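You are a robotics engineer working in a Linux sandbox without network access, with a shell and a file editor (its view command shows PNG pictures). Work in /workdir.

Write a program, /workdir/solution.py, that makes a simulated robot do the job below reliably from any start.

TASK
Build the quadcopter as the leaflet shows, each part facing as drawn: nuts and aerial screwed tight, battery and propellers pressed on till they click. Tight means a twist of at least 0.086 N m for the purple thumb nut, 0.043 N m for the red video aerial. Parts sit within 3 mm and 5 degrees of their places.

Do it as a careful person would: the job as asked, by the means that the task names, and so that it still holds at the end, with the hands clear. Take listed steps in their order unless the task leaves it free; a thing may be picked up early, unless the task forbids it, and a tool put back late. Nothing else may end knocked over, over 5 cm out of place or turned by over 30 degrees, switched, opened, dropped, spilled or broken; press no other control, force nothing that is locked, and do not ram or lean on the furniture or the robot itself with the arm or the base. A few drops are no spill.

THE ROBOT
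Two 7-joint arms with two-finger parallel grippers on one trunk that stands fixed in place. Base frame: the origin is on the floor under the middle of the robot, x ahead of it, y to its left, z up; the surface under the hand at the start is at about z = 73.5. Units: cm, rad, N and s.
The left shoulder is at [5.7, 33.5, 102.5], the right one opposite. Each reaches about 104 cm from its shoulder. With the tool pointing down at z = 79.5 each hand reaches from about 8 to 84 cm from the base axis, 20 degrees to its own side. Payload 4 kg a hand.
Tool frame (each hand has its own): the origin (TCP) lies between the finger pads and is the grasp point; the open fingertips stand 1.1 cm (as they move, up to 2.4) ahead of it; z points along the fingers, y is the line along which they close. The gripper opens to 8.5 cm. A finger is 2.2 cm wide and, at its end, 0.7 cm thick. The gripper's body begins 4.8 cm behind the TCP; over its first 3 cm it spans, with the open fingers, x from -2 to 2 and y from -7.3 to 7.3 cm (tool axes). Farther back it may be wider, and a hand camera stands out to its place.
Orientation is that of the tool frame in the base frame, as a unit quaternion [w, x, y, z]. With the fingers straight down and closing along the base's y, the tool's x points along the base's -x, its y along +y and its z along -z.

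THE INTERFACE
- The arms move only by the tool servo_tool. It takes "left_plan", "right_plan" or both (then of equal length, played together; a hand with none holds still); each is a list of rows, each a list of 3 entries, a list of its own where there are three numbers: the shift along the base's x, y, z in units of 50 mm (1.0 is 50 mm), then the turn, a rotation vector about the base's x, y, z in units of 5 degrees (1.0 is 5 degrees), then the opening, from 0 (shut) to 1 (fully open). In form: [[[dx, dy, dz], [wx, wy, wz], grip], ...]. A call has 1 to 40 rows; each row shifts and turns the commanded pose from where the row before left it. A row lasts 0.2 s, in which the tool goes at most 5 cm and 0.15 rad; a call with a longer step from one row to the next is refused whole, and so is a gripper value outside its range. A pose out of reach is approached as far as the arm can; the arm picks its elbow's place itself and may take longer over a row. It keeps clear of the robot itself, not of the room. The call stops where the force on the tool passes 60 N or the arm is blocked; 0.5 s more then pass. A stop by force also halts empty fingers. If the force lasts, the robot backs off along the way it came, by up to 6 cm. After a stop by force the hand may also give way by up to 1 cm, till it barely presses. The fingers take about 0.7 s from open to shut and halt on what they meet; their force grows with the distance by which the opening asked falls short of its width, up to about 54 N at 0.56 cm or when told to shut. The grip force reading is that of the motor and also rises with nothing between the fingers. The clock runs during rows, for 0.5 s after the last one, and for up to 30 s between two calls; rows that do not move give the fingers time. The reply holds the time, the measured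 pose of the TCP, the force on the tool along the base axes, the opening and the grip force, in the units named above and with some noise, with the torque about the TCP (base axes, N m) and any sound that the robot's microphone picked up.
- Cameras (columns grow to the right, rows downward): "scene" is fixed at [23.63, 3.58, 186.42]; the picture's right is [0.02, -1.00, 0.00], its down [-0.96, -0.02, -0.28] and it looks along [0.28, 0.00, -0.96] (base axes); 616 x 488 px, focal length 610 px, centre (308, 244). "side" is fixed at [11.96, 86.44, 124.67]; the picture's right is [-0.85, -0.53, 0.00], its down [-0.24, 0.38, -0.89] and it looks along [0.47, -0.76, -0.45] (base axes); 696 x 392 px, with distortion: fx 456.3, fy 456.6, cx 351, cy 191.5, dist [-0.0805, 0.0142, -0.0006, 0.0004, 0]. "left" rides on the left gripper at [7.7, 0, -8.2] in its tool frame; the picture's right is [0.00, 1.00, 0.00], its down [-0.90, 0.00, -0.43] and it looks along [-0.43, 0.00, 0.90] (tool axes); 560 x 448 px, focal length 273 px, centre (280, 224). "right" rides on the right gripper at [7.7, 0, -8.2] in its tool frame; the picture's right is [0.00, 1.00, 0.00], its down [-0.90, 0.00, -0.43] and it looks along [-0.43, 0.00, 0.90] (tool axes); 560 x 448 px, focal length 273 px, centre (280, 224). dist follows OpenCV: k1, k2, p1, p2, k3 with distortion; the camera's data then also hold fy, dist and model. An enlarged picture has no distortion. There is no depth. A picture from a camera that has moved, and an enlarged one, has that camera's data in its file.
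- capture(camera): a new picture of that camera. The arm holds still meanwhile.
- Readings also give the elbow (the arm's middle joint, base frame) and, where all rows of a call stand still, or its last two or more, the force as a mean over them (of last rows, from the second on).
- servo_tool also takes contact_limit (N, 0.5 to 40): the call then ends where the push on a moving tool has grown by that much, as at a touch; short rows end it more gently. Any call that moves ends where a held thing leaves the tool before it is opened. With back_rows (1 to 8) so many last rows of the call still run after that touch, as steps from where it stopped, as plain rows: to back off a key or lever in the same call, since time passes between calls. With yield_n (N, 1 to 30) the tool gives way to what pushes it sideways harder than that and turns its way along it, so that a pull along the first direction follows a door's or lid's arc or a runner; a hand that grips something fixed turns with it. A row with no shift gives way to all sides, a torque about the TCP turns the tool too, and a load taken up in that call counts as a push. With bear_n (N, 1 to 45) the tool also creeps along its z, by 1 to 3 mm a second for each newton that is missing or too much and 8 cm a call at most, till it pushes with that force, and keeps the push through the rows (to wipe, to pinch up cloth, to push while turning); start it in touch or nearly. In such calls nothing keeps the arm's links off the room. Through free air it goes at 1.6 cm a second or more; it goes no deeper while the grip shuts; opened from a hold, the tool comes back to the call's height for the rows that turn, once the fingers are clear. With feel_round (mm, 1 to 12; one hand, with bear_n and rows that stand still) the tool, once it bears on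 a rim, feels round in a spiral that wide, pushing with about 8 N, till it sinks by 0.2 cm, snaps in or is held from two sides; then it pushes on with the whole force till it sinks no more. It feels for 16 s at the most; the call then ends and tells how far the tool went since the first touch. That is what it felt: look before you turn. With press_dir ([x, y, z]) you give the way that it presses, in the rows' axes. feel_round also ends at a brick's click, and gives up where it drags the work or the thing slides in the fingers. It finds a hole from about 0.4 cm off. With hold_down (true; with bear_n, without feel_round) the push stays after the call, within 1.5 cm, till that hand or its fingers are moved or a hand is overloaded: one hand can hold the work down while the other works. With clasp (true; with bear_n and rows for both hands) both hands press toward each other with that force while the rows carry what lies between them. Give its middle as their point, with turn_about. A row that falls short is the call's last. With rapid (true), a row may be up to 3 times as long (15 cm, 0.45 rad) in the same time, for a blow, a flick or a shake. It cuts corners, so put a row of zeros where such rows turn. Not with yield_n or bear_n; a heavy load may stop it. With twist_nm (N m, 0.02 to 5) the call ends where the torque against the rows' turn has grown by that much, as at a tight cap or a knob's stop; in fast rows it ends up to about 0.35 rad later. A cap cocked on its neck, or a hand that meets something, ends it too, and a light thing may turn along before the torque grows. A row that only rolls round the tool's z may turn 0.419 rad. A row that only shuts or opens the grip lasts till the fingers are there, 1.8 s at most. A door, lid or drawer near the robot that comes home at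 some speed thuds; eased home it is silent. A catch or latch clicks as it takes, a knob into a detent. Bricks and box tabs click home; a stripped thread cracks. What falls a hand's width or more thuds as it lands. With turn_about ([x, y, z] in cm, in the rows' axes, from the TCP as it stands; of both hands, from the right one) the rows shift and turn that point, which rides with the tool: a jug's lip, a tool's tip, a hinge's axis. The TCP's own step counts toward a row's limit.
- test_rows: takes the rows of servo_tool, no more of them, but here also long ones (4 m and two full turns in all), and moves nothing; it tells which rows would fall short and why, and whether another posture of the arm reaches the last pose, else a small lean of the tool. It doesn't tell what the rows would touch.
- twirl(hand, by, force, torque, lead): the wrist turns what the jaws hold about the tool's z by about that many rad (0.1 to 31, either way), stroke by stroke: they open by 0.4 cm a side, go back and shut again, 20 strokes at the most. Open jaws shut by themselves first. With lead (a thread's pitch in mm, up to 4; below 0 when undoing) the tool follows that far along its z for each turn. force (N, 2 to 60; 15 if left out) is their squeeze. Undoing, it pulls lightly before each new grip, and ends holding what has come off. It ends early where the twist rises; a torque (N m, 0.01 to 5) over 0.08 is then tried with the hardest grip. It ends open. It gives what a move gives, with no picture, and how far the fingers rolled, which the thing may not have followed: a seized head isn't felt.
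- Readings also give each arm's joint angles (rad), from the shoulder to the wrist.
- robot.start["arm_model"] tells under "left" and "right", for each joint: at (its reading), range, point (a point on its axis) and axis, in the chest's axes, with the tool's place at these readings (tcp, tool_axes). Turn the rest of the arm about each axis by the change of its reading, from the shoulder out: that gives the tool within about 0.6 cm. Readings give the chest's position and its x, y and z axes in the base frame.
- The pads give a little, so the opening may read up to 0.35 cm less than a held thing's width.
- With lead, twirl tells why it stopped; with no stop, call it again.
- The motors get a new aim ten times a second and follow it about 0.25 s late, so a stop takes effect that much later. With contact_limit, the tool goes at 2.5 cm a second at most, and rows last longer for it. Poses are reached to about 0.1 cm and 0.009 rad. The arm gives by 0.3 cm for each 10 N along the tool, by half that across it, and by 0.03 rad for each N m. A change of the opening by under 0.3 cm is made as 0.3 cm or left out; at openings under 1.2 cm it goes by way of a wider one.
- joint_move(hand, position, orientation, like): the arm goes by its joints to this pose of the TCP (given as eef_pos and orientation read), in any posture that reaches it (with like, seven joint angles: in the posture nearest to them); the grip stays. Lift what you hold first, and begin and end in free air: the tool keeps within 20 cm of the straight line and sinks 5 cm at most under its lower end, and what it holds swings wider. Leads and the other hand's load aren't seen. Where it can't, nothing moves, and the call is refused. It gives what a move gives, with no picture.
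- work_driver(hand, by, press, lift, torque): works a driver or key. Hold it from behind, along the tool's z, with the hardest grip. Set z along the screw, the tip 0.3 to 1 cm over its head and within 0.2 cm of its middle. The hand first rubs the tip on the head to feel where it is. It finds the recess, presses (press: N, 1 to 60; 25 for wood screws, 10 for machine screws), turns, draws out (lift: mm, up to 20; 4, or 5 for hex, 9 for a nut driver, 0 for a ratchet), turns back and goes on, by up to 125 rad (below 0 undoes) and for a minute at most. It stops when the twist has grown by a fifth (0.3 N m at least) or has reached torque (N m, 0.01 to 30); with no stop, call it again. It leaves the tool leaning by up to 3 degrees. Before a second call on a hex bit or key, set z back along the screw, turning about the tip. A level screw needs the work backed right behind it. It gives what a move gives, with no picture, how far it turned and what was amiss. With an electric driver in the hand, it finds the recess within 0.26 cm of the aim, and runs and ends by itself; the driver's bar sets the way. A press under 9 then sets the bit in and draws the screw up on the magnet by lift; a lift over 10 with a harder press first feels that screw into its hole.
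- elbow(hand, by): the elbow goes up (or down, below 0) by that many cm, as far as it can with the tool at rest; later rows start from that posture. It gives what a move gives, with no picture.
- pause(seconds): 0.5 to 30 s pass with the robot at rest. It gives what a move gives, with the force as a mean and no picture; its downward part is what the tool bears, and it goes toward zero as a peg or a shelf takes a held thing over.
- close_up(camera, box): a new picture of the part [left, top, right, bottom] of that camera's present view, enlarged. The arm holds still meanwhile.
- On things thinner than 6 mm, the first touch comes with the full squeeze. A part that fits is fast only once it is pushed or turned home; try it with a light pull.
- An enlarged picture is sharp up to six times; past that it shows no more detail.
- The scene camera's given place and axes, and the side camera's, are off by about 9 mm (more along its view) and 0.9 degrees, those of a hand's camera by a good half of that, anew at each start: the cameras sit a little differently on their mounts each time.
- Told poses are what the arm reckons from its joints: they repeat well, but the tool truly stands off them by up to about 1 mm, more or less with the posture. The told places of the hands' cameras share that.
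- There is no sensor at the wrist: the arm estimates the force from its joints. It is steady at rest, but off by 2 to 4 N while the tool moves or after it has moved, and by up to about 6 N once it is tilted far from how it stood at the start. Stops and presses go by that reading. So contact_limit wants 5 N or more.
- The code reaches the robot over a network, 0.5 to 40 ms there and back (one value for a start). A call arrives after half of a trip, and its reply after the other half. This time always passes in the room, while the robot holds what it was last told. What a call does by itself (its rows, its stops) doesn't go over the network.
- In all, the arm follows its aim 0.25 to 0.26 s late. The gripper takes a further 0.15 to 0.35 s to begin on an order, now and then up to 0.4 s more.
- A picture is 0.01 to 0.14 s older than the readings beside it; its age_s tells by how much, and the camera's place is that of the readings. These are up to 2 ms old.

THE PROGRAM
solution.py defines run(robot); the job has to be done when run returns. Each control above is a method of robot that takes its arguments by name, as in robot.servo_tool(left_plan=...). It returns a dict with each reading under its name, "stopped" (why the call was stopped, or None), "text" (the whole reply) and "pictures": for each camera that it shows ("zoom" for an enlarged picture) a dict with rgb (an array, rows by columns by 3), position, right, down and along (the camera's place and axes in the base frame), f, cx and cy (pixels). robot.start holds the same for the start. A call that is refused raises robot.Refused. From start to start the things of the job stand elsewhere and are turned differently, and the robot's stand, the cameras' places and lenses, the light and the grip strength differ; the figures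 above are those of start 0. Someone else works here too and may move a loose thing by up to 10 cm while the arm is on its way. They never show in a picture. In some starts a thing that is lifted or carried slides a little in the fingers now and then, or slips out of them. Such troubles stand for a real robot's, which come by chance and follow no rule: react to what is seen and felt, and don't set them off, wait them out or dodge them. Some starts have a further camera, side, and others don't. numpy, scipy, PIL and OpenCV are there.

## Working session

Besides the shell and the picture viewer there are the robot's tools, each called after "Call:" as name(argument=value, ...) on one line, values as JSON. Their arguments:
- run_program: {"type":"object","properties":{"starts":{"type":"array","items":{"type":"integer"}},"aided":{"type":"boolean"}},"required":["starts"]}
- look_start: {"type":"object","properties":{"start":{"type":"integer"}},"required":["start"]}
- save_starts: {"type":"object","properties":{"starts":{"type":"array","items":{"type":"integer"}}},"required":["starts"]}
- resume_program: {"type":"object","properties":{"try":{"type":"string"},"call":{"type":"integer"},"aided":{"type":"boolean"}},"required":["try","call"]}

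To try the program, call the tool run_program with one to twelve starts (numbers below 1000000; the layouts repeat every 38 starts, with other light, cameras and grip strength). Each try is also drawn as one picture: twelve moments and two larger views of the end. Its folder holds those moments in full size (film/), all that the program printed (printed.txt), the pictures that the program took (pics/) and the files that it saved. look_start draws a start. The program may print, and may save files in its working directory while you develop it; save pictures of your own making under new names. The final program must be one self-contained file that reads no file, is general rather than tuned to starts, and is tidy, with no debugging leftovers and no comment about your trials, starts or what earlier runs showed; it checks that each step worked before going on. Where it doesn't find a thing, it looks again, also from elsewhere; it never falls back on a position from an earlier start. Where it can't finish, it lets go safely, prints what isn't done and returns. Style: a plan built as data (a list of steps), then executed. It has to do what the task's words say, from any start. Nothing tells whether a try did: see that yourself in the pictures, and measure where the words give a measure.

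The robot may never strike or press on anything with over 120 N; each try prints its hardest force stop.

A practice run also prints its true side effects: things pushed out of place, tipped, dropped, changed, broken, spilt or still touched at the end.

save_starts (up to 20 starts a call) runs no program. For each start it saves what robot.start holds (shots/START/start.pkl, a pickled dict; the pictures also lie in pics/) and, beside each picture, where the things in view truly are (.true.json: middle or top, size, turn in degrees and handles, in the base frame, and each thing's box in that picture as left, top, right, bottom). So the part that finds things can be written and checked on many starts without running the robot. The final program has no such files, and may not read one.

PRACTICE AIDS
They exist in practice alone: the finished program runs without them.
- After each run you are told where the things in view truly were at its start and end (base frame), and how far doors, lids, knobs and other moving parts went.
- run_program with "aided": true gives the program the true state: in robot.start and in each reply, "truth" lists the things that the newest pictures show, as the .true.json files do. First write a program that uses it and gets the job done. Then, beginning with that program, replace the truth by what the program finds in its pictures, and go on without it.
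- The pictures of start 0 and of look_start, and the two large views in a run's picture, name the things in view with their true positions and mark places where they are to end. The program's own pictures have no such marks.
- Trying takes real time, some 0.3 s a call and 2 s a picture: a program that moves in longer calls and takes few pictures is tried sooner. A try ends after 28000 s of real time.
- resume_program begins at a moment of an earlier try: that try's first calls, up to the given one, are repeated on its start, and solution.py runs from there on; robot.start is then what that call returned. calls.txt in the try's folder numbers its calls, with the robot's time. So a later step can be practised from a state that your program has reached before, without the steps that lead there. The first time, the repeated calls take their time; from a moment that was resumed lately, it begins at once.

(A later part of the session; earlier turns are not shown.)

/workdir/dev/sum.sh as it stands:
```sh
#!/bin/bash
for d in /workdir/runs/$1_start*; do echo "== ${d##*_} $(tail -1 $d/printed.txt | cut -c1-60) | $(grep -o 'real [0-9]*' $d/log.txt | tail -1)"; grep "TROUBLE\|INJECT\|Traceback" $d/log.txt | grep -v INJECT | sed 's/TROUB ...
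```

Call:
run_program(starts=[62,63,64,65,42,46,39,44,48,53,55,58], aided=true)

```text
start 62: the program ran to its end; ended at 1814 s after 660 calls; force stops 0; side effects: none; picture: runs/035_start62/film.png
truly, at the start (base frame, cm): drone bottom plate middle [67.3, 9.2, 76.2], turned 76.0 degrees; blue motor driver board middle [54.6, -2.5, 74.1], turned -88.0 degrees; purple flight controller middle [42.3, 6.3, 74.1], turned -147.0 degrees; small drone camera middle [48.9, 7.7, 74.8], turned -51.0 degrees; drone top plate middle [58.3, 57.1, 74.1], turned 32.0 degrees; red motor arm middle [41.2, 17.8, 76.0], turned 113.0 degrees; red motor arm middle [72.7, 23.4, 76.0], turned 123.0 degrees; white motor arm middle [44.2, 30.3, 76.0], turned -80.0 degrees; white motor arm middle [62.4, 26.8, 76.0], turned 60.0 degrees; purple thumb nut middle [45.6, 53.0, 74.4], turned -5.0 degrees; purple thumb nut middle [65.1, 42.5, 74.4], turned 88.0 degrees; purple thumb nut middle [55.6, 38.6, 74.4], turned 3.0 degrees; purple thumb nut middle [71.3, 54.1, 74.4], turned 40.0 degrees; red video aerial middle [38.5, 42.1, 74.3], turned 170.0 degrees; grey flight battery middle [75.7, -15.9, 75.0], turned -53.0 degrees; yellow propeller middle [45.6, -17.8, 74.6], turned -60.0 degrees
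truly, at the end (base frame, cm): drone bottom plate middle [55.1, 9.7, 76.2], turned 54.0 degrees; blue motor driver board middle [54.4, 10.3, 75.0], turned 54.0 degrees; purple flight controller middle [55.0, 9.8, 76.0], turned 54.0 degrees; small drone camera middle [60.7, 5.7, 75.7], turned 54.0 degrees; drone top plate middle [55.1, 9.7, 78.0], turned 54.0 degrees; red motor arm middle [63.9, 11.3, 76.0], turned 11.0 degrees; red motor arm middle [56.5, 0.9, 76.0], turned -79.0 degrees; white motor arm middle [46.1, 8.3, 76.0], turned -169.0 degrees; white motor arm middle [53.5, 18.8, 76.0], turned 100.0 degrees; purple thumb nut middle [55.7, 5.1, 78.6], turned -67.0 degrees; purple thumb nut middle [54.3, 14.6, 78.6], turned 34.0 degrees; purple thumb nut middle [59.7, 10.6, 78.6], turned -46.0 degrees; purple thumb nut middle [50.2, 9.1, 78.6], turned -4.0 degrees; red video aerial middle [49.8, 13.6, 81.5], turned -95.0 degrees; grey flight battery middle [55.0, 9.8, 79.3], turned 54.0 degrees; yellow propeller middle [57.4, -4.0, 78.8], turned -80.0 degrees
The quadcopter is built.

start 63: the program ran to its end; ended at 1857 s after 677 calls; force stops 0; side effects: none; picture: runs/035_start63/film.png
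truly, at the start (base frame, cm): drone bottom plate middle [67.8, -7.0, 76.2], turned -90.0 degrees; blue motor driver board middle [51.7, 11.5, 74.1], turned 90.0 degrees; purple flight controller middle [57.3, 4.6, 74.1], turned -174.0 degrees; small drone camera middle [54.6, -10.8, 74.8], turned 42.0 degrees; drone top plate middle [52.8, 37.8, 74.1], turned -172.0 degrees; red motor arm middle [47.5, 20.9, 76.0], turned 95.0 degrees; red motor arm middle [49.1, -3.8, 76.0], turned 171.0 degrees; white motor arm middle [59.3, 21.6, 76.0], turned 64.0 degrees; white motor arm middle [66.8, 13.2, 76.0], turned 81.0 degrees; purple thumb nut middle [67.4, 1.9, 74.4], turned 176.0 degrees; purple thumb nut middle [79.4, 15.2, 74.4], turned -85.0 degrees; purple thumb nut middle [75.5, 27.4, 74.4], turned -137.0 degrees; purple thumb nut middle [71.3, 39.9, 74.4], turned 36.0 degrees; red video aerial middle [75.8, 5.3, 74.3], turned 170.0 degrees; grey flight battery middle [50.1, -33.8, 75.0], turned 136.0 degrees; yellow propeller middle [55.0, -21.6, 74.6], turned -106.0 degrees
truly, at the end (base frame, cm): drone bottom plate middle [59.9, -20.8, 76.2], turned -77.0 degrees; blue motor driver board middle [60.9, -20.6, 75.0], turned -77.0 degrees; purple flight controller middle [60.1, -20.8, 76.0], turned -77.0 degrees; small drone camera middle [53.2, -22.3, 75.7], turned -77.0 degrees; drone top plate middle [59.9, -20.8, 78.0], turned -77.0 degrees; red motor arm middle [52.3, -16.0, 76.0], turned 150.0 degrees; red motor arm middle [55.3, -28.4, 76.0], turned -121.0 degrees; white motor arm middle [67.7, -25.4, 76.0], turned -30.0 degrees; white motor arm middle [64.8, -13.0, 76.0], turned 60.0 degrees; purple thumb nut middle [57.5, -24.8, 78.6], turned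 144.0 degrees; purple thumb nut middle [62.6, -16.7, 78.6], turned -106.0 degrees; purple thumb nut middle [56.0, -18.2, 78.6], turned -130.0 degrees; purple thumb nut middle [64.1, -23.3, 78.6], turned 19.0 degrees; red video aerial middle [66.3, -19.3, 81.5], turned -165.0 degrees; grey flight battery middle [60.0, -20.7, 79.3], turned -78.0 degrees; yellow propeller middle [72.0, -28.0, 78.8], turned -31.0 degrees
The quadcopter is built.

start 64: the program ran to its end; ended at 1739 s after 659 calls; force stops 0; side effects: none; picture: runs/035_start64/film.png
truly, at the start (base frame, cm): drone bottom plate middle [70.9, -6.7, 76.2], turned -118.0 degrees; blue motor driver board middle [48.5, 4.2, 74.1], turned 153.0 degrees; purple flight controller middle [42.8, -14.0, 74.1], turned 174.0 degrees; small drone camera middle [41.4, 7.4, 74.8], turned 71.0 degrees; drone top plate middle [50.6, 36.1, 74.1], turned -164.0 degrees; red motor arm middle [44.9, 17.2, 76.0], turned 88.0 degrees; red motor arm middle [65.0, 29.8, 76.0], turned -75.0 degrees; white motor arm middle [53.2, 20.2, 76.0], turned 99.0 degrees; white motor arm middle [80.8, 28.9, 76.0], turned -55.0 degrees; purple thumb nut middle [65.8, 10.6, 74.4], turned 154.0 degrees; purple thumb nut middle [50.7, -7.8, 74.4], turned -43.0 degrees; purple thumb nut middle [57.8, -3.6, 74.4], turned 126.0 degrees; purple thumb nut middle [65.2, 38.2, 74.4], turned 127.0 degrees; red video aerial middle [47.1, -2.8, 74.3], turned 59.0 degrees; grey flight battery middle [49.9, -14.6, 75.0], turned 6.0 degrees; yellow propeller middle [46.6, -34.1, 74.6], turned -176.0 degrees
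truly, at the end (base frame, cm): drone bottom plate middle [55.3, -3.1, 76.2], turned -166.0 degrees; blue motor driver board middle [55.5, -4.1, 75.0], turned -166.0 degrees; purple flight controller middle [55.3, -3.3, 76.0], turned -166.0 degrees; small drone camera middle [53.6, 3.5, 75.7], turned -166.0 degrees; drone top plate middle [55.3, -3.1, 78.0], turned -166.0 degrees; red motor arm middle [47.5, 1.4, 76.0], turned 150.0 degrees; red motor arm middle [59.9, 4.5, 76.0], turned 60.0 degrees; white motor arm middle [50.7, -11.0, 76.0], turned -119.0 degrees; white motor arm middle [63.1, -7.8, 76.0], turned -29.0 degrees; purple thumb nut middle [57.8, 0.9, 78.6], turned 114.0 degrees; purple thumb nut middle [59.4, -5.7, 78.6], turned -107.0 degrees; purple thumb nut middle [52.8, -7.3, 78.6], turned 69.0 degrees; purple thumb nut middle [51.2, -0.7, 78.6], turned 71.0 degrees; red video aerial middle [56.8, -9.4, 81.5], turned -55.0 degrees; grey flight battery middle [55.3, -3.2, 79.3], turned -166.0 degrees; yellow propeller middle [60.1, 7.5, 78.8], turned -180.0 degrees
The quadcopter is built.

start 65: the program ran to its end; ended at 2481 s after 1006 calls; force stops 4, the hardest at 63 N; side effects: none; picture: runs/035_start65/film.png
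truly, at the start (base frame, cm): drone bottom plate middle [58.7, 7.3, 76.2], turned 150.0 degrees; blue motor driver board middle [45.5, 15.5, 74.1], turned 8.0 degrees; purple flight controller middle [59.8, -10.0, 74.1], turned 169.0 degrees; small drone camera middle [33.6, -0.9, 74.8], turned -37.0 degrees; drone top plate middle [49.3, 42.6, 74.1], turned -78.0 degrees; red motor arm middle [33.7, 26.6, 76.0], turned -97.0 degrees; red motor arm middle [42.2, 1.7, 76.0], turned 79.0 degrees; white motor arm middle [50.4, 25.4, 76.0], turned -100.0 degrees; white motor arm middle [78.7, 29.7, 76.0], turned -9.0 degrees; purple thumb nut middle [33.2, 46.6, 74.4], turned -132.0 degrees; purple thumb nut middle [63.4, 21.6, 74.4], turned 160.0 degrees; purple thumb nut middle [36.9, 6.2, 74.4], turned -58.0 degrees; purple thumb nut middle [29.6, 18.3, 74.4], turned -136.0 degrees; red video aerial middle [54.0, 49.7, 74.3], turned 77.0 degrees; grey flight battery middle [63.9, -23.9, 75.0], turned -79.0 degrees; yellow propeller middle [36.8, -15.8, 74.6], turned -179.0 degrees
truly, at the end (base frame, cm): drone bottom plate middle [47.2, -13.5, 76.2], turned 98.0 degrees; blue motor driver board middle [46.3, -13.6, 75.0], turned 98.0 degrees; purple flight controller middle [47.1, -13.5, 76.0], turned 98.0 degrees; small drone camera middle [54.1, -12.6, 75.7], turned 98.0 degrees; drone top plate middle [47.2, -13.6, 78.0], turned 98.0 degrees; red motor arm middle [54.3, -19.0, 76.0], turned -36.0 degrees; red motor arm middle [52.5, -6.3, 76.0], turned 54.0 degrees; white motor arm middle [39.9, -8.1, 76.0], turned 142.0 degrees; white motor arm middle [41.7, -20.8, 76.0], turned -126.0 degrees; purple thumb nut middle [44.2, -17.4, 78.6], turned -170.0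 degrees; purple thumb nut middle [43.3, -10.7, 78.6], turned 117.0 degrees; purple thumb nut middle [50.0, -9.8, 78.6], turned -99.0 degrees; purple thumb nut middle [50.9, -16.5, 78.6], turned -173.0 degrees; red video aerial middle [40.7, -14.4, 81.5], turned -76.0 degrees; grey flight battery middle [47.1, -13.6, 79.3], turned 98.0 degrees; yellow propeller middle [55.7, -21.6, 78.8], turned -156.0 degrees
Not done: mounting the rear left propeller, mounting the rear right propeller

start 42: the program ran to its end; ended at 1529 s after 490 calls; force stops 0; side effects: none; picture: runs/035_start42/film.png
truly, at the start (base frame, cm): drone bottom plate middle [51.0, -0.6, 76.2], turned -94.0 degrees; blue motor driver board middle [37.7, -2.3, 74.1], turned 116.0 degrees; purple flight controller middle [68.4, 6.3, 74.1], turned -75.0 degrees; small drone camera middle [35.3, -11.7, 74.8], turned -87.0 degrees; drone top plate middle [43.6, 42.7, 74.1], turned 3.0 degrees; red motor arm middle [33.9, 12.1, 76.0], turned -71.0 degrees; red motor arm middle [52.7, 28.3, 76.0], turned 86.0 degrees; white motor arm middle [44.0, 17.6, 76.0], turned 118.0 degrees; white motor arm middle [31.9, 40.8, 76.0], turned -103.0 degrees; purple thumb nut middle [57.1, 44.5, 74.4], turned -94.0 degrees; purple thumb nut middle [56.8, 37.5, 74.4], turned -55.0 degrees; purple thumb nut middle [62.2, 38.1, 74.4], turned -31.0 degrees; purple thumb nut middle [60.7, 32.7, 74.4], turned -128.0 degrees; red video aerial middle [59.7, 15.6, 74.3], turned 112.0 degrees; grey flight battery middle [47.7, -13.7, 75.0], turned 49.0 degrees; yellow propeller middle [40.9, -25.5, 74.6], turned 88.0 degrees
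truly, at the end (base frame, cm): drone bottom plate middle [51.6, 0.3, 76.2], turned -107.0 degrees; blue motor driver board middle [52.5, 0.0, 75.0], turned -107.0 degrees; purple flight controller middle [51.7, 0.2, 76.0], turned -107.0 degrees; small drone camera middle [45.0, 2.4, 75.7], turned -107.0 degrees; drone top plate middle [51.6, 0.3, 78.0], turned -107.0 degrees; red motor arm middle [43.8, -4.0, 76.0], turned -150.0 degrees; red motor arm middle [47.4, 8.2, 76.0], turned 120.0 degrees; white motor arm middle [56.0, -7.7, 76.0], turned -61.0 degrees; white motor arm middle [59.7, 4.6, 76.0], turned 30.0 degrees; purple thumb nut middle [47.5, -1.9, 78.6], turned -130.0 degrees; purple thumb nut middle [56.0, 2.5, 78.6], turned -85.0 degrees; purple thumb nut middle [49.5, 4.5, 78.6], turned -58.0 degrees; purple thumb nut middle [54.0, -4.0, 78.6], turned -152.0 degrees; red video aerial middle [57.9, -1.6, 81.5], turned 57.0 degrees; grey flight battery middle [51.7, 0.3, 79.3], turned -107.0 degrees; yellow propeller middle [58.5, -9.3, 78.8], turned 59.0 degrees
The quadcopter is built.

start 46: the program ran to its end; ended at 1564 s after 520 calls; force stops 0; side effects: none; picture: runs/035_start46/film.png
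truly, at the start (base frame, cm): drone bottom plate middle [55.9, 1.7, 76.2], turned 1.0 degrees; blue motor driver board middle [40.6, 4.4, 74.1], turned 106.0 degrees; purple flight controller middle [36.9, -3.5, 74.1], turned -131.0 degrees; small drone camera middle [67.9, -3.8, 74.8], turned 40.0 degrees; drone top plate middle [46.1, 48.4, 74.1], turned -143.0 degrees; red motor arm middle [35.1, 19.6, 76.0], turned -86.0 degrees; red motor arm middle [51.9, 22.2, 76.0], turned 88.0 degrees; white motor arm middle [42.8, 24.2, 76.0], turned 94.0 degrees; white motor arm middle [59.9, 33.5, 76.0], turned 4.0 degrees; purple thumb nut middle [69.2, 15.3, 74.4], turned -72.0 degrees; purple thumb nut middle [54.4, 14.4, 74.4], turned 73.0 degrees; purple thumb nut middle [62.3, 12.6, 74.4], turned 112.0 degrees; purple thumb nut middle [47.5, 29.0, 74.4], turned 37.0 degrees; red video aerial middle [59.4, 19.4, 74.3], turned 128.0 degrees; grey flight battery middle [73.6, -29.7, 75.0], turned -26.0 degrees; yellow propeller middle [35.5, -21.2, 74.6], turned 122.0 degrees
truly, at the end (base frame, cm): drone bottom plate middle [52.7, -2.2, 76.2], turned -26.0 degrees; blue motor driver board middle [53.1, -1.3, 75.0], turned -26.0 degrees; purple flight controller middle [52.8, -2.1, 76.0], turned -26.0 degrees; small drone camera middle [49.7, -8.4, 75.7], turned -26.0 degrees; drone top plate middle [52.7, -2.2, 78.0], turned -26.0 degrees; red motor arm middle [55.7, -10.6, 76.0], turned -71.0 degrees; red motor arm middle [44.3, -5.1, 76.0], turned -160.0 degrees; white motor arm middle [61.3, 0.9, 76.0], turned 21.0 degrees; white motor arm middle [49.8, 6.4, 76.0], turned 111.0 degrees; purple thumb nut middle [51.2, 2.5, 78.6], turned -78.0 degrees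; purple thumb nut middle [54.3, -6.6, 78.6], turned 41.0 degrees; purple thumb nut middle [48.2, -3.6, 78.6], turned 77.0 degrees; purple thumb nut middle [57.3, -0.5, 78.6], turned -35.0 degrees; red video aerial middle [55.6, 3.7, 81.5], turned -118.0 degrees; grey flight battery middle [52.8, -2.1, 79.3], turned -26.0 degrees; yellow propeller middle [63.3, 3.1, 78.8], turned 141.0 degrees
The quadcopter is built.

start 39: the program ran to its end; ended at 1804 s after 676 calls; force stops 0; side effects: none; picture: runs/035_start39/film.png
truly, at the start (base frame, cm): drone bottom plate middle [56.3, -1.7, 76.2], turned 3.0 degrees; blue motor driver board middle [56.0, 15.3, 74.1], turned -79.0 degrees; purple flight controller middle [76.0, 9.5, 74.1], turned -152.0 degrees; small drone camera middle [46.7, -1.1, 74.8], turned 156.0 degrees; drone top plate middle [50.1, 48.9, 74.1], turned 22.0 degrees; red motor arm middle [40.8, 20.7, 76.0], turned -52.0 degrees; red motor arm middle [51.6, 26.9, 76.0], turned 86.0 degrees; white motor arm middle [70.0, 3.1, 76.0], turned 180.0 degrees; white motor arm middle [61.4, 29.3, 76.0], turned -63.0 degrees; purple thumb nut middle [71.2, 40.3, 74.4], turned -115.0 degrees; purple thumb nut middle [71.2, 15.7, 74.4], turned -130.0 degrees; purple thumb nut middle [39.3, 40.7, 74.4], turned -10.0 degrees; purple thumb nut middle [44.1, 35.8, 74.4], turned 18.0 degrees; red video aerial middle [79.2, -3.9, 74.3], turned -8.0 degrees; grey flight battery middle [76.5, -15.1, 75.0], turned 38.0 degrees; yellow propeller middle [45.9, -19.0, 74.6], turned -66.0 degrees
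truly, at the end (base frame, cm): drone bottom plate middle [52.6, -0.7, 76.2], turned -7.0 degrees; blue motor driver board middle [52.7, 0.2, 75.0], turned -7.0 degrees; purple flight controller middle [52.6, -0.6, 76.0], turned -7.0 degrees; small drone camera middle [51.7, -7.5, 75.7], turned -7.0 degrees; drone top plate middle [52.6, -0.7, 78.0], turned -7.0 degrees; red motor arm middle [58.2, -7.7, 76.0], turned -51.0 degrees; red motor arm middle [45.6, -6.2, 76.0], turned -140.0 degrees; white motor arm middle [47.0, 6.5, 76.0], turned 130.0 degrees; white motor arm middle [59.7, 5.1, 76.0], turned 40.0 degrees; purple thumb nut middle [56.4, 2.4, 78.6], turned 160.0 degrees; purple thumb nut middle [49.7, 3.2, 78.6], turned -176.0 degrees; purple thumb nut middle [48.8, -3.5, 78.6], turned -59.0 degrees; purple thumb nut middle [55.6, -4.4, 78.6], turned -91.0 degrees; red video aerial middle [53.4, 5.8, 81.5], turned -164.0 degrees; grey flight battery middle [52.6, -0.6, 79.3], turned -7.0 degrees; yellow propeller middle [44.4, -8.9, 78.8], turned -20.0 degrees
The quadcopter is built.

start 44: the program ran to its end; ended at 2370 s after 888 calls; force stops 0; side effects: none; picture: runs/035_start44/film.png
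truly, at the start (base frame, cm): drone bottom plate middle [59.1, 11.1, 76.2], turned -87.0 degrees; blue motor driver board middle [40.4, 13.7, 74.1], turned -75.0 degrees; purple flight controller middle [49.7, -1.3, 74.1], turned -135.0 degrees; small drone camera middle [39.5, 5.7, 74.8], turned 31.0 degrees; drone top plate middle [53.1, 54.3, 74.1], turned -84.0 degrees; red motor arm middle [36.3, 27.1, 76.0], turned -87.0 degrees; red motor arm middle [42.5, 31.8, 76.0], turned -76.0 degrees; white motor arm middle [57.4, 31.2, 76.0], turned 148.0 degrees; white motor arm middle [57.3, 23.0, 76.0], turned -2.0 degrees; purple thumb nut middle [41.3, 40.6, 74.4], turned 7.0 degrees; purple thumb nut middle [81.1, 41.6, 74.4], turned -90.0 degrees; purple thumb nut middle [78.2, 36.4, 74.4], turned -4.0 degrees; purple thumb nut middle [75.5, 39.8, 74.4], turned 0.0 degrees; red video aerial middle [80.1, 32.4, 74.3], turned 46.0 degrees; grey flight battery middle [68.8, -15.2, 75.0], turned -55.0 degrees; yellow propeller middle [38.6, -15.4, 74.6], turned -155.0 degrees
truly, at the end (base frame, cm): drone bottom plate middle [50.3, 0.3, 76.2], turned -131.0 degrees; blue motor driver board middle [51.0, -0.3, 75.0], turned -131.0 degrees; purple flight controller middle [50.4, 0.2, 76.0], turned -131.0 degrees; small drone camera middle [45.1, 4.8, 75.7], turned -131.0 degrees; drone top plate middle [50.3, 0.3, 78.0], turned -131.0 degrees; red motor arm middle [49.7, 9.2, 76.0], turned 96.0 degrees; red motor arm middle [41.4, -0.6, 76.0], turned -174.0 degrees; white motor arm middle [59.5, 1.0, 76.0], turned 6.0 degrees; white motor arm middle [51.2, -8.8, 76.0], turned -84.0 degrees; purple thumb nut middle [45.7, -0.1, 78.6], turned -10.0 degrees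; purple thumb nut middle [50.8, -4.6, 78.6], turned -86.0 degrees; purple thumb nut middle [50.1, 5.0, 78.6], turned -34.0 degrees; purple thumb nut middle [55.2, 0.6, 78.6], turned 46.0 degrees; red video aerial middle [44.3, -12.0, 74.3], turned 93.0 degrees; grey flight battery middle [68.8, -15.2, 75.0], turned -55.0 degrees; yellow propeller middle [38.8, -15.6, 74.6], turned -147.0 degrees
Not done: mounting the aerial, mounting the battery, mounting the front left propeller, mounting the front right propeller, mounting the rear left propeller, mounting the rear right propeller

start 48: the program ran to its end; ended at 1845 s after 669 calls; force stops 0; side effects: none; picture: runs/035_start48/film.png
truly, at the start (base frame, cm): drone bottom plate middle [55.3, 5.1, 76.2], turned 179.0 degrees; blue motor driver board middle [43.1, -0.7, 74.1], turned -16.0 degrees; purple flight controller middle [35.7, 2.3, 74.1], turned 160.0 degrees; small drone camera middle [40.8, -7.5, 74.8], turned -157.0 degrees; drone top plate middle [46.7, 40.9, 74.1], turned -93.0 degrees; red motor arm middle [41.1, 17.0, 76.0], turned -149.0 degrees; red motor arm middle [60.1, 42.1, 76.0], turned -110.0 degrees; white motor arm middle [69.2, 6.6, 76.0], turned -72.0 degrees; white motor arm middle [58.1, 28.9, 76.0], turned -128.0 degrees; purple thumb nut middle [68.2, 47.3, 74.4], turned -126.0 degrees; purple thumb nut middle [60.0, 17.4, 74.4], turned 116.0 degrees; purple thumb nut middle [44.1, 56.6, 74.4], turned 87.0 degrees; purple thumb nut middle [80.9, 34.6, 74.4], turned -107.0 degrees; red video aerial middle [35.5, 38.0, 74.3], turned 3.0 degrees; grey flight battery middle [72.4, -7.7, 75.0], turned -162.0 degrees; yellow propeller middle [42.8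, -23.9, 74.6], turned -90.0 degrees
truly, at the end (base frame, cm): drone bottom plate middle [50.4, 4.8, 76.2], turned -157.0 degrees; blue motor driver board middle [50.8, 3.9, 75.0], turned -157.0 degrees; purple flight controller middle [50.5, 4.7, 76.0], turned -157.0 degrees; small drone camera middle [47.7, 11.1, 75.7], turned -156.0 degrees; drone top plate middle [50.4, 4.8, 78.0], turned -157.0 degrees; red motor arm middle [42.1, 8.1, 76.0], turned 158.0 degrees; red motor arm middle [53.9, 13.0, 76.0], turned 68.0 degrees; white motor arm middle [58.9, 1.3, 76.0], turned -21.0 degrees; white motor arm middle [47.1, -3.7, 76.0], turned -112.0 degrees; purple thumb nut middle [48.7, 0.2, 78.6], turned -145.0 degrees; purple thumb nut middle [52.2, 9.1, 78.6], turned 98.0 degrees; purple thumb nut middle [46.0, 6.4, 78.6], turned 84.0 degrees; purple thumb nut middle [54.9, 2.9, 78.6], turned 170.0 degrees; red video aerial middle [53.0, -1.2, 81.5], turned -53.0 degrees; grey flight battery middle [50.4, 4.6, 79.3], turned -157.0 degrees; yellow propeller middle [56.1, 15.0, 78.8], turned -52.0 degrees
The quadcopter is built.

start 53: the program ran to its end; ended at 1873 s after 700 calls; force stops 0; side effects: none; picture: runs/035_start53/film.png
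truly, at the start (base frame, cm): drone bottom plate middle [69.1, 9.0, 76.2], turned -96.0 degrees; blue motor driver board middle [55.6, 8.6, 74.1], turned 149.0 degrees; purple flight controller middle [45.2, 2.9, 74.1], turned 91.0 degrees; small drone camera middle [65.3, -13.2, 74.8], turned 94.0 degrees; drone top plate middle [52.6, 41.0, 74.1], turned 153.0 degrees; red motor arm middle [60.4, 26.6, 76.0], turned -25.0 degrees; red motor arm middle [75.1, 51.6, 76.0], turned 34.0 degrees; white motor arm middle [55.2, -6.5, 76.0], turned -15.0 degrees; white motor arm middle [79.9, 35.0, 76.0], turned -161.0 degrees; purple thumb nut middle [47.7, 13.9, 74.4], turned -55.0 degrees; purple thumb nut middle [55.6, 1.0, 74.4], turned 144.0 degrees; purple thumb nut middle [62.4, 19.7, 74.4], turned -146.0 degrees; purple thumb nut middle [69.2, 18.6, 74.4], turned 48.0 degrees; red video aerial middle [86.9, 30.5, 74.3], turned 0.0 degrees; grey flight battery middle [76.5, -6.2, 75.0], turned 115.0 degrees; yellow propeller middle [53.0, -27.1, 74.6], turned -135.0 degrees
truly, at the end (base frame, cm): drone bottom plate middle [59.7, -25.1, 76.2], turned -115.0 degrees; blue motor driver board middle [60.6, -25.5, 75.0], turned -115.0 degrees; purple flight controller middle [59.8, -25.1, 76.0], turned -115.0 degrees; small drone camera middle [53.5, -22.2, 75.7], turned -115.0 degrees; drone top plate middle [59.7, -25.1, 78.0], turned -115.0 degrees; red motor arm middle [51.5, -28.4, 76.0], turned -157.0 degrees; red motor arm middle [56.6, -16.7, 76.0], turned 112.0 degrees; white motor arm middle [63.1, -33.6, 76.0], turned -68.0 degrees; white motor arm middle [68.3, -21.9, 76.0], turned 23.0 degrees; purple thumb nut middle [58.2, -20.6, 78.6], turned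 -103.0 degrees; purple thumb nut middle [55.4, -26.8, 78.6], turned 98.0 degrees; purple thumb nut middle [64.4, -23.5, 78.6], turned 143.0 degrees; purple thumb nut middle [61.5, -29.6, 78.6], turned 17.0 degrees; red video aerial middle [65.7, -27.8, 81.5], turned 120.0 degrees; grey flight battery middle [59.9, -25.1, 79.3], turned -115.0 degrees; yellow propeller middle [62.9, -36.5, 78.8], turned 172.0 degrees
The quadcopter is built.

start 55: the program ran to its end; ended at 2030 s after 808 calls; force stops 0; side effects: none; picture: runs/035_start55/film.png
truly, at the start (base frame, cm): drone bottom plate middle [70.0, -2.8, 76.2], turned 178.0 degrees; blue motor driver board middle [42.4, 0.5, 74.1], turned 62.0 degrees; purple flight controller middle [51.0, 1.2, 74.1], turned -120.0 degrees; small drone camera middle [40.3, 28.2, 74.8], turned 161.0 degrees; drone top plate middle [48.1, 41.6, 74.1], turned 81.0 degrees; red motor arm middle [48.3, 28.5, 76.0], turned 116.0 degrees; red motor arm middle [58.9, 24.9, 76.0], turned 87.0 degrees; white motor arm middle [50.7, 9.3, 76.0], turned 172.0 degrees; white motor arm middle [82.2, 30.3, 76.0], turned 124.0 degrees; purple thumb nut middle [67.1, 17.9, 74.4], turned -20.0 degrees; purple thumb nut middle [69.2, 36.1, 74.4], turned -62.0 degrees; purple thumb nut middle [70.0, 12.0, 74.4], turned 134.0 degrees; purple thumb nut middle [80.2, 7.8, 74.4], turned 42.0 degrees; red video aerial middle [59.6, 41.5, 74.3], turned -164.0 degrees; grey flight battery middle [78.5, -26.8, 75.0], turned 169.0 degrees; yellow propeller middle [45.7, -21.7, 74.6], turned -62.0 degrees
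truly, at the end (base frame, cm): drone bottom plate middle [52.5, -3.5, 76.2], turned 169.0 degrees; blue motor driver board middle [52.3, -4.5, 75.0], turned 169.0 degrees; purple flight controller middle [52.4, -3.6, 76.0], turned 169.0 degrees; small drone camera middle [53.8, 3.2, 75.7], turned 170.0 degrees; drone top plate middle [52.5, -3.5, 78.0], turned 169.0 degrees; red motor arm middle [47.3, 3.8, 76.0], turned 126.0 degrees; red motor arm middle [60.0, 1.4, 76.0], turned 34.0 degrees; white motor arm middle [45.0, -8.8, 76.0], turned -144.0 degrees; white motor arm middle [57.5, -11.1, 76.0], turned -54.0 degrees; purple thumb nut middle [49.8, 0.3, 78.6], turned -37.0 degrees; purple thumb nut middle [56.4, -1.0, 78.6], turned -89.0 degrees; purple thumb nut middle [55.1, -7.7, 78.6], turned -44.0 degrees; purple thumb nut middle [48.4, -6.3, 78.6], turned 52.0 degrees; red video aerial middle [51.2, -9.9, 81.5], turned -103.0 degrees; grey flight battery middle [52.4, -3.7, 79.3], turned 169.0 degrees; yellow propeller middle [62.9, 1.7, 78.8], turned -86.0 degrees
The quadcopter is built.

start 58: the program ran to its end; ended at 1864 s after 675 calls; force stops 0; side effects: none; picture: runs/035_start58/film.png
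truly, at the start (base frame, cm): drone bottom plate middle [44.3, -5.0, 76.2], turned -90.0 degrees; blue motor driver board middle [46.2, 4.7, 74.1], turned 98.0 degrees; purple flight controller middle [25.9, -8.0, 74.1], turned -54.0 degrees; small drone camera middle [32.1, 2.1, 74.8], turned -17.0 degrees; drone top plate middle [29.7, 35.4, 74.1], turned -11.0 degrees; red motor arm middle [31.9, 11.5, 76.0], turned 86.0 degrees; red motor arm middle [61.9, -6.7, 76.0], turned -118.0 degrees; white motor arm middle [54.3, 10.4, 76.0], turned 79.0 degrees; white motor arm middle [75.4, 28.8, 76.0], turned -25.0 degrees; purple thumb nut middle [43.7, 35.9, 74.4], turned 12.0 degrees; purple thumb nut middle [38.8, 7.5, 74.4], turned -40.0 degrees; purple thumb nut middle [25.7, 20.6, 74.4], turned -50.0 degrees; purple thumb nut middle [61.0, 36.7, 74.4], turned 63.0 degrees; red video aerial middle [38.4, 16.0, 74.3], turned 157.0 degrees; grey flight battery middle [65.5, -32.5, 75.0], turned -26.0 degrees; yellow propeller middle [33.1, -20.2, 74.6], turned -147.0 degrees
truly, at the end (base frame, cm): drone bottom plate middle [49.4, -6.7, 76.2], turned -133.0 degrees; blue motor driver board middle [50.1, -7.4, 75.0], turned -132.0 degrees; purple flight controller middle [49.5, -6.8, 76.0], turned -132.0 degrees; small drone camera middle [44.3, -2.1, 75.7], turned -132.0 degrees; drone top plate middle [49.4, -6.7, 78.0], turned -133.0 degrees; red motor arm middle [49.0, 2.2, 76.0], turned 95.0 degrees; red motor arm middle [40.5, -7.4, 76.0], turned -175.0 degrees; white motor arm middle [50.0, -15.8, 76.0], turned -86.0 degrees; white motor arm middle [58.6, -6.3, 76.0], turned 5.0 degrees; purple thumb nut middle [49.7, -11.6, 78.6], turned -53.0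 degrees; purple thumb nut middle [49.3, -2.0, 78.6], turned -156.0 degrees; purple thumb nut middle [44.7, -7.0, 78.6], turned -102.0 degrees; purple thumb nut middle [54.3, -6.6, 78.6], turned 15.0 degrees; red video aerial middle [54.2, -11.2, 81.5], turned -40.0 degrees; grey flight battery middle [49.5, -6.8, 79.3], turned -133.0 degrees; yellow propeller middle [48.9, -18.6, 78.8], turned 154.0 degrees
The quadcopter is built.
```

```bash
cd /workdir && dev/sum.sh 035 2>&1 | cut -c1-220 | head -120; wc -l src/*.py
```

```text
== start39 The quadcopter is built. | real 2930
[189] red arm slipped out of the fingers
== start42 The quadcopter is built. | real 2765

== start44 Not done: mounting the aerial, mounting the battery, mountin | real 3127
[282] thumb nut slipped out of the fingers|[543] fingers did not get hold of the aerial|[592] fingers did not get hold of the aerial|[641] fingers did not get hold of the aerial|[690] fingers did not get hold of the aeri
== start46 The quadcopter is built. | real 2735

== start48 The quadcopter is built. | real 2908
[410] left hand fell short of its pose|[526] battery slipped out of the fingers
== start53 The quadcopter is built. | real 3015

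== start55 The quadcopter is built. | real 3091
[129] flight controller is not where it was|[379] thumb nut slipped out of the fingers|[600] battery met something where it was to be set down|[703] yellow propeller has slid in the fingers
== start58 The quadcopter is built. | real 3088
[200] white arm is not where it was|[480] right hand fell short of its pose
== start62 The quadcopter is built. | real 3075
[165] white arm is not where it was|[573] yellow propeller is not where it was
== start63 The quadcopter is built. | real 2997
[528] battery is not where it was
== start64 The quadcopter is built. | real 2890
[148] drone is not where it was
== start65 Not done: mounting the rear left propeller, mounting the rea | real 3813
[190] white arm slipped out of the fingers|[456] fingers did not get hold of the aerial|[645] rear left propeller does not sit right|[699] rear left propeller does not sit right|[753] rear left propeller does not sit rig
    82 src/a_geom.py
   141 src/b_solid.py
   139 src/c_parts.py
   206 src/d_fit.py
   184 src/e_find.py
   130 src/e_stray.py
   213 src/f_hand.py
   142 src/g_kinds.py
   127 src/h_bench.py
   246 src/i_choose.py
    64 src/j_move.py
   192 src/k_look.py
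   150 src/l_handle.py
   211 src/m_build.py
    33 src/z_run.py
  2260 total
```

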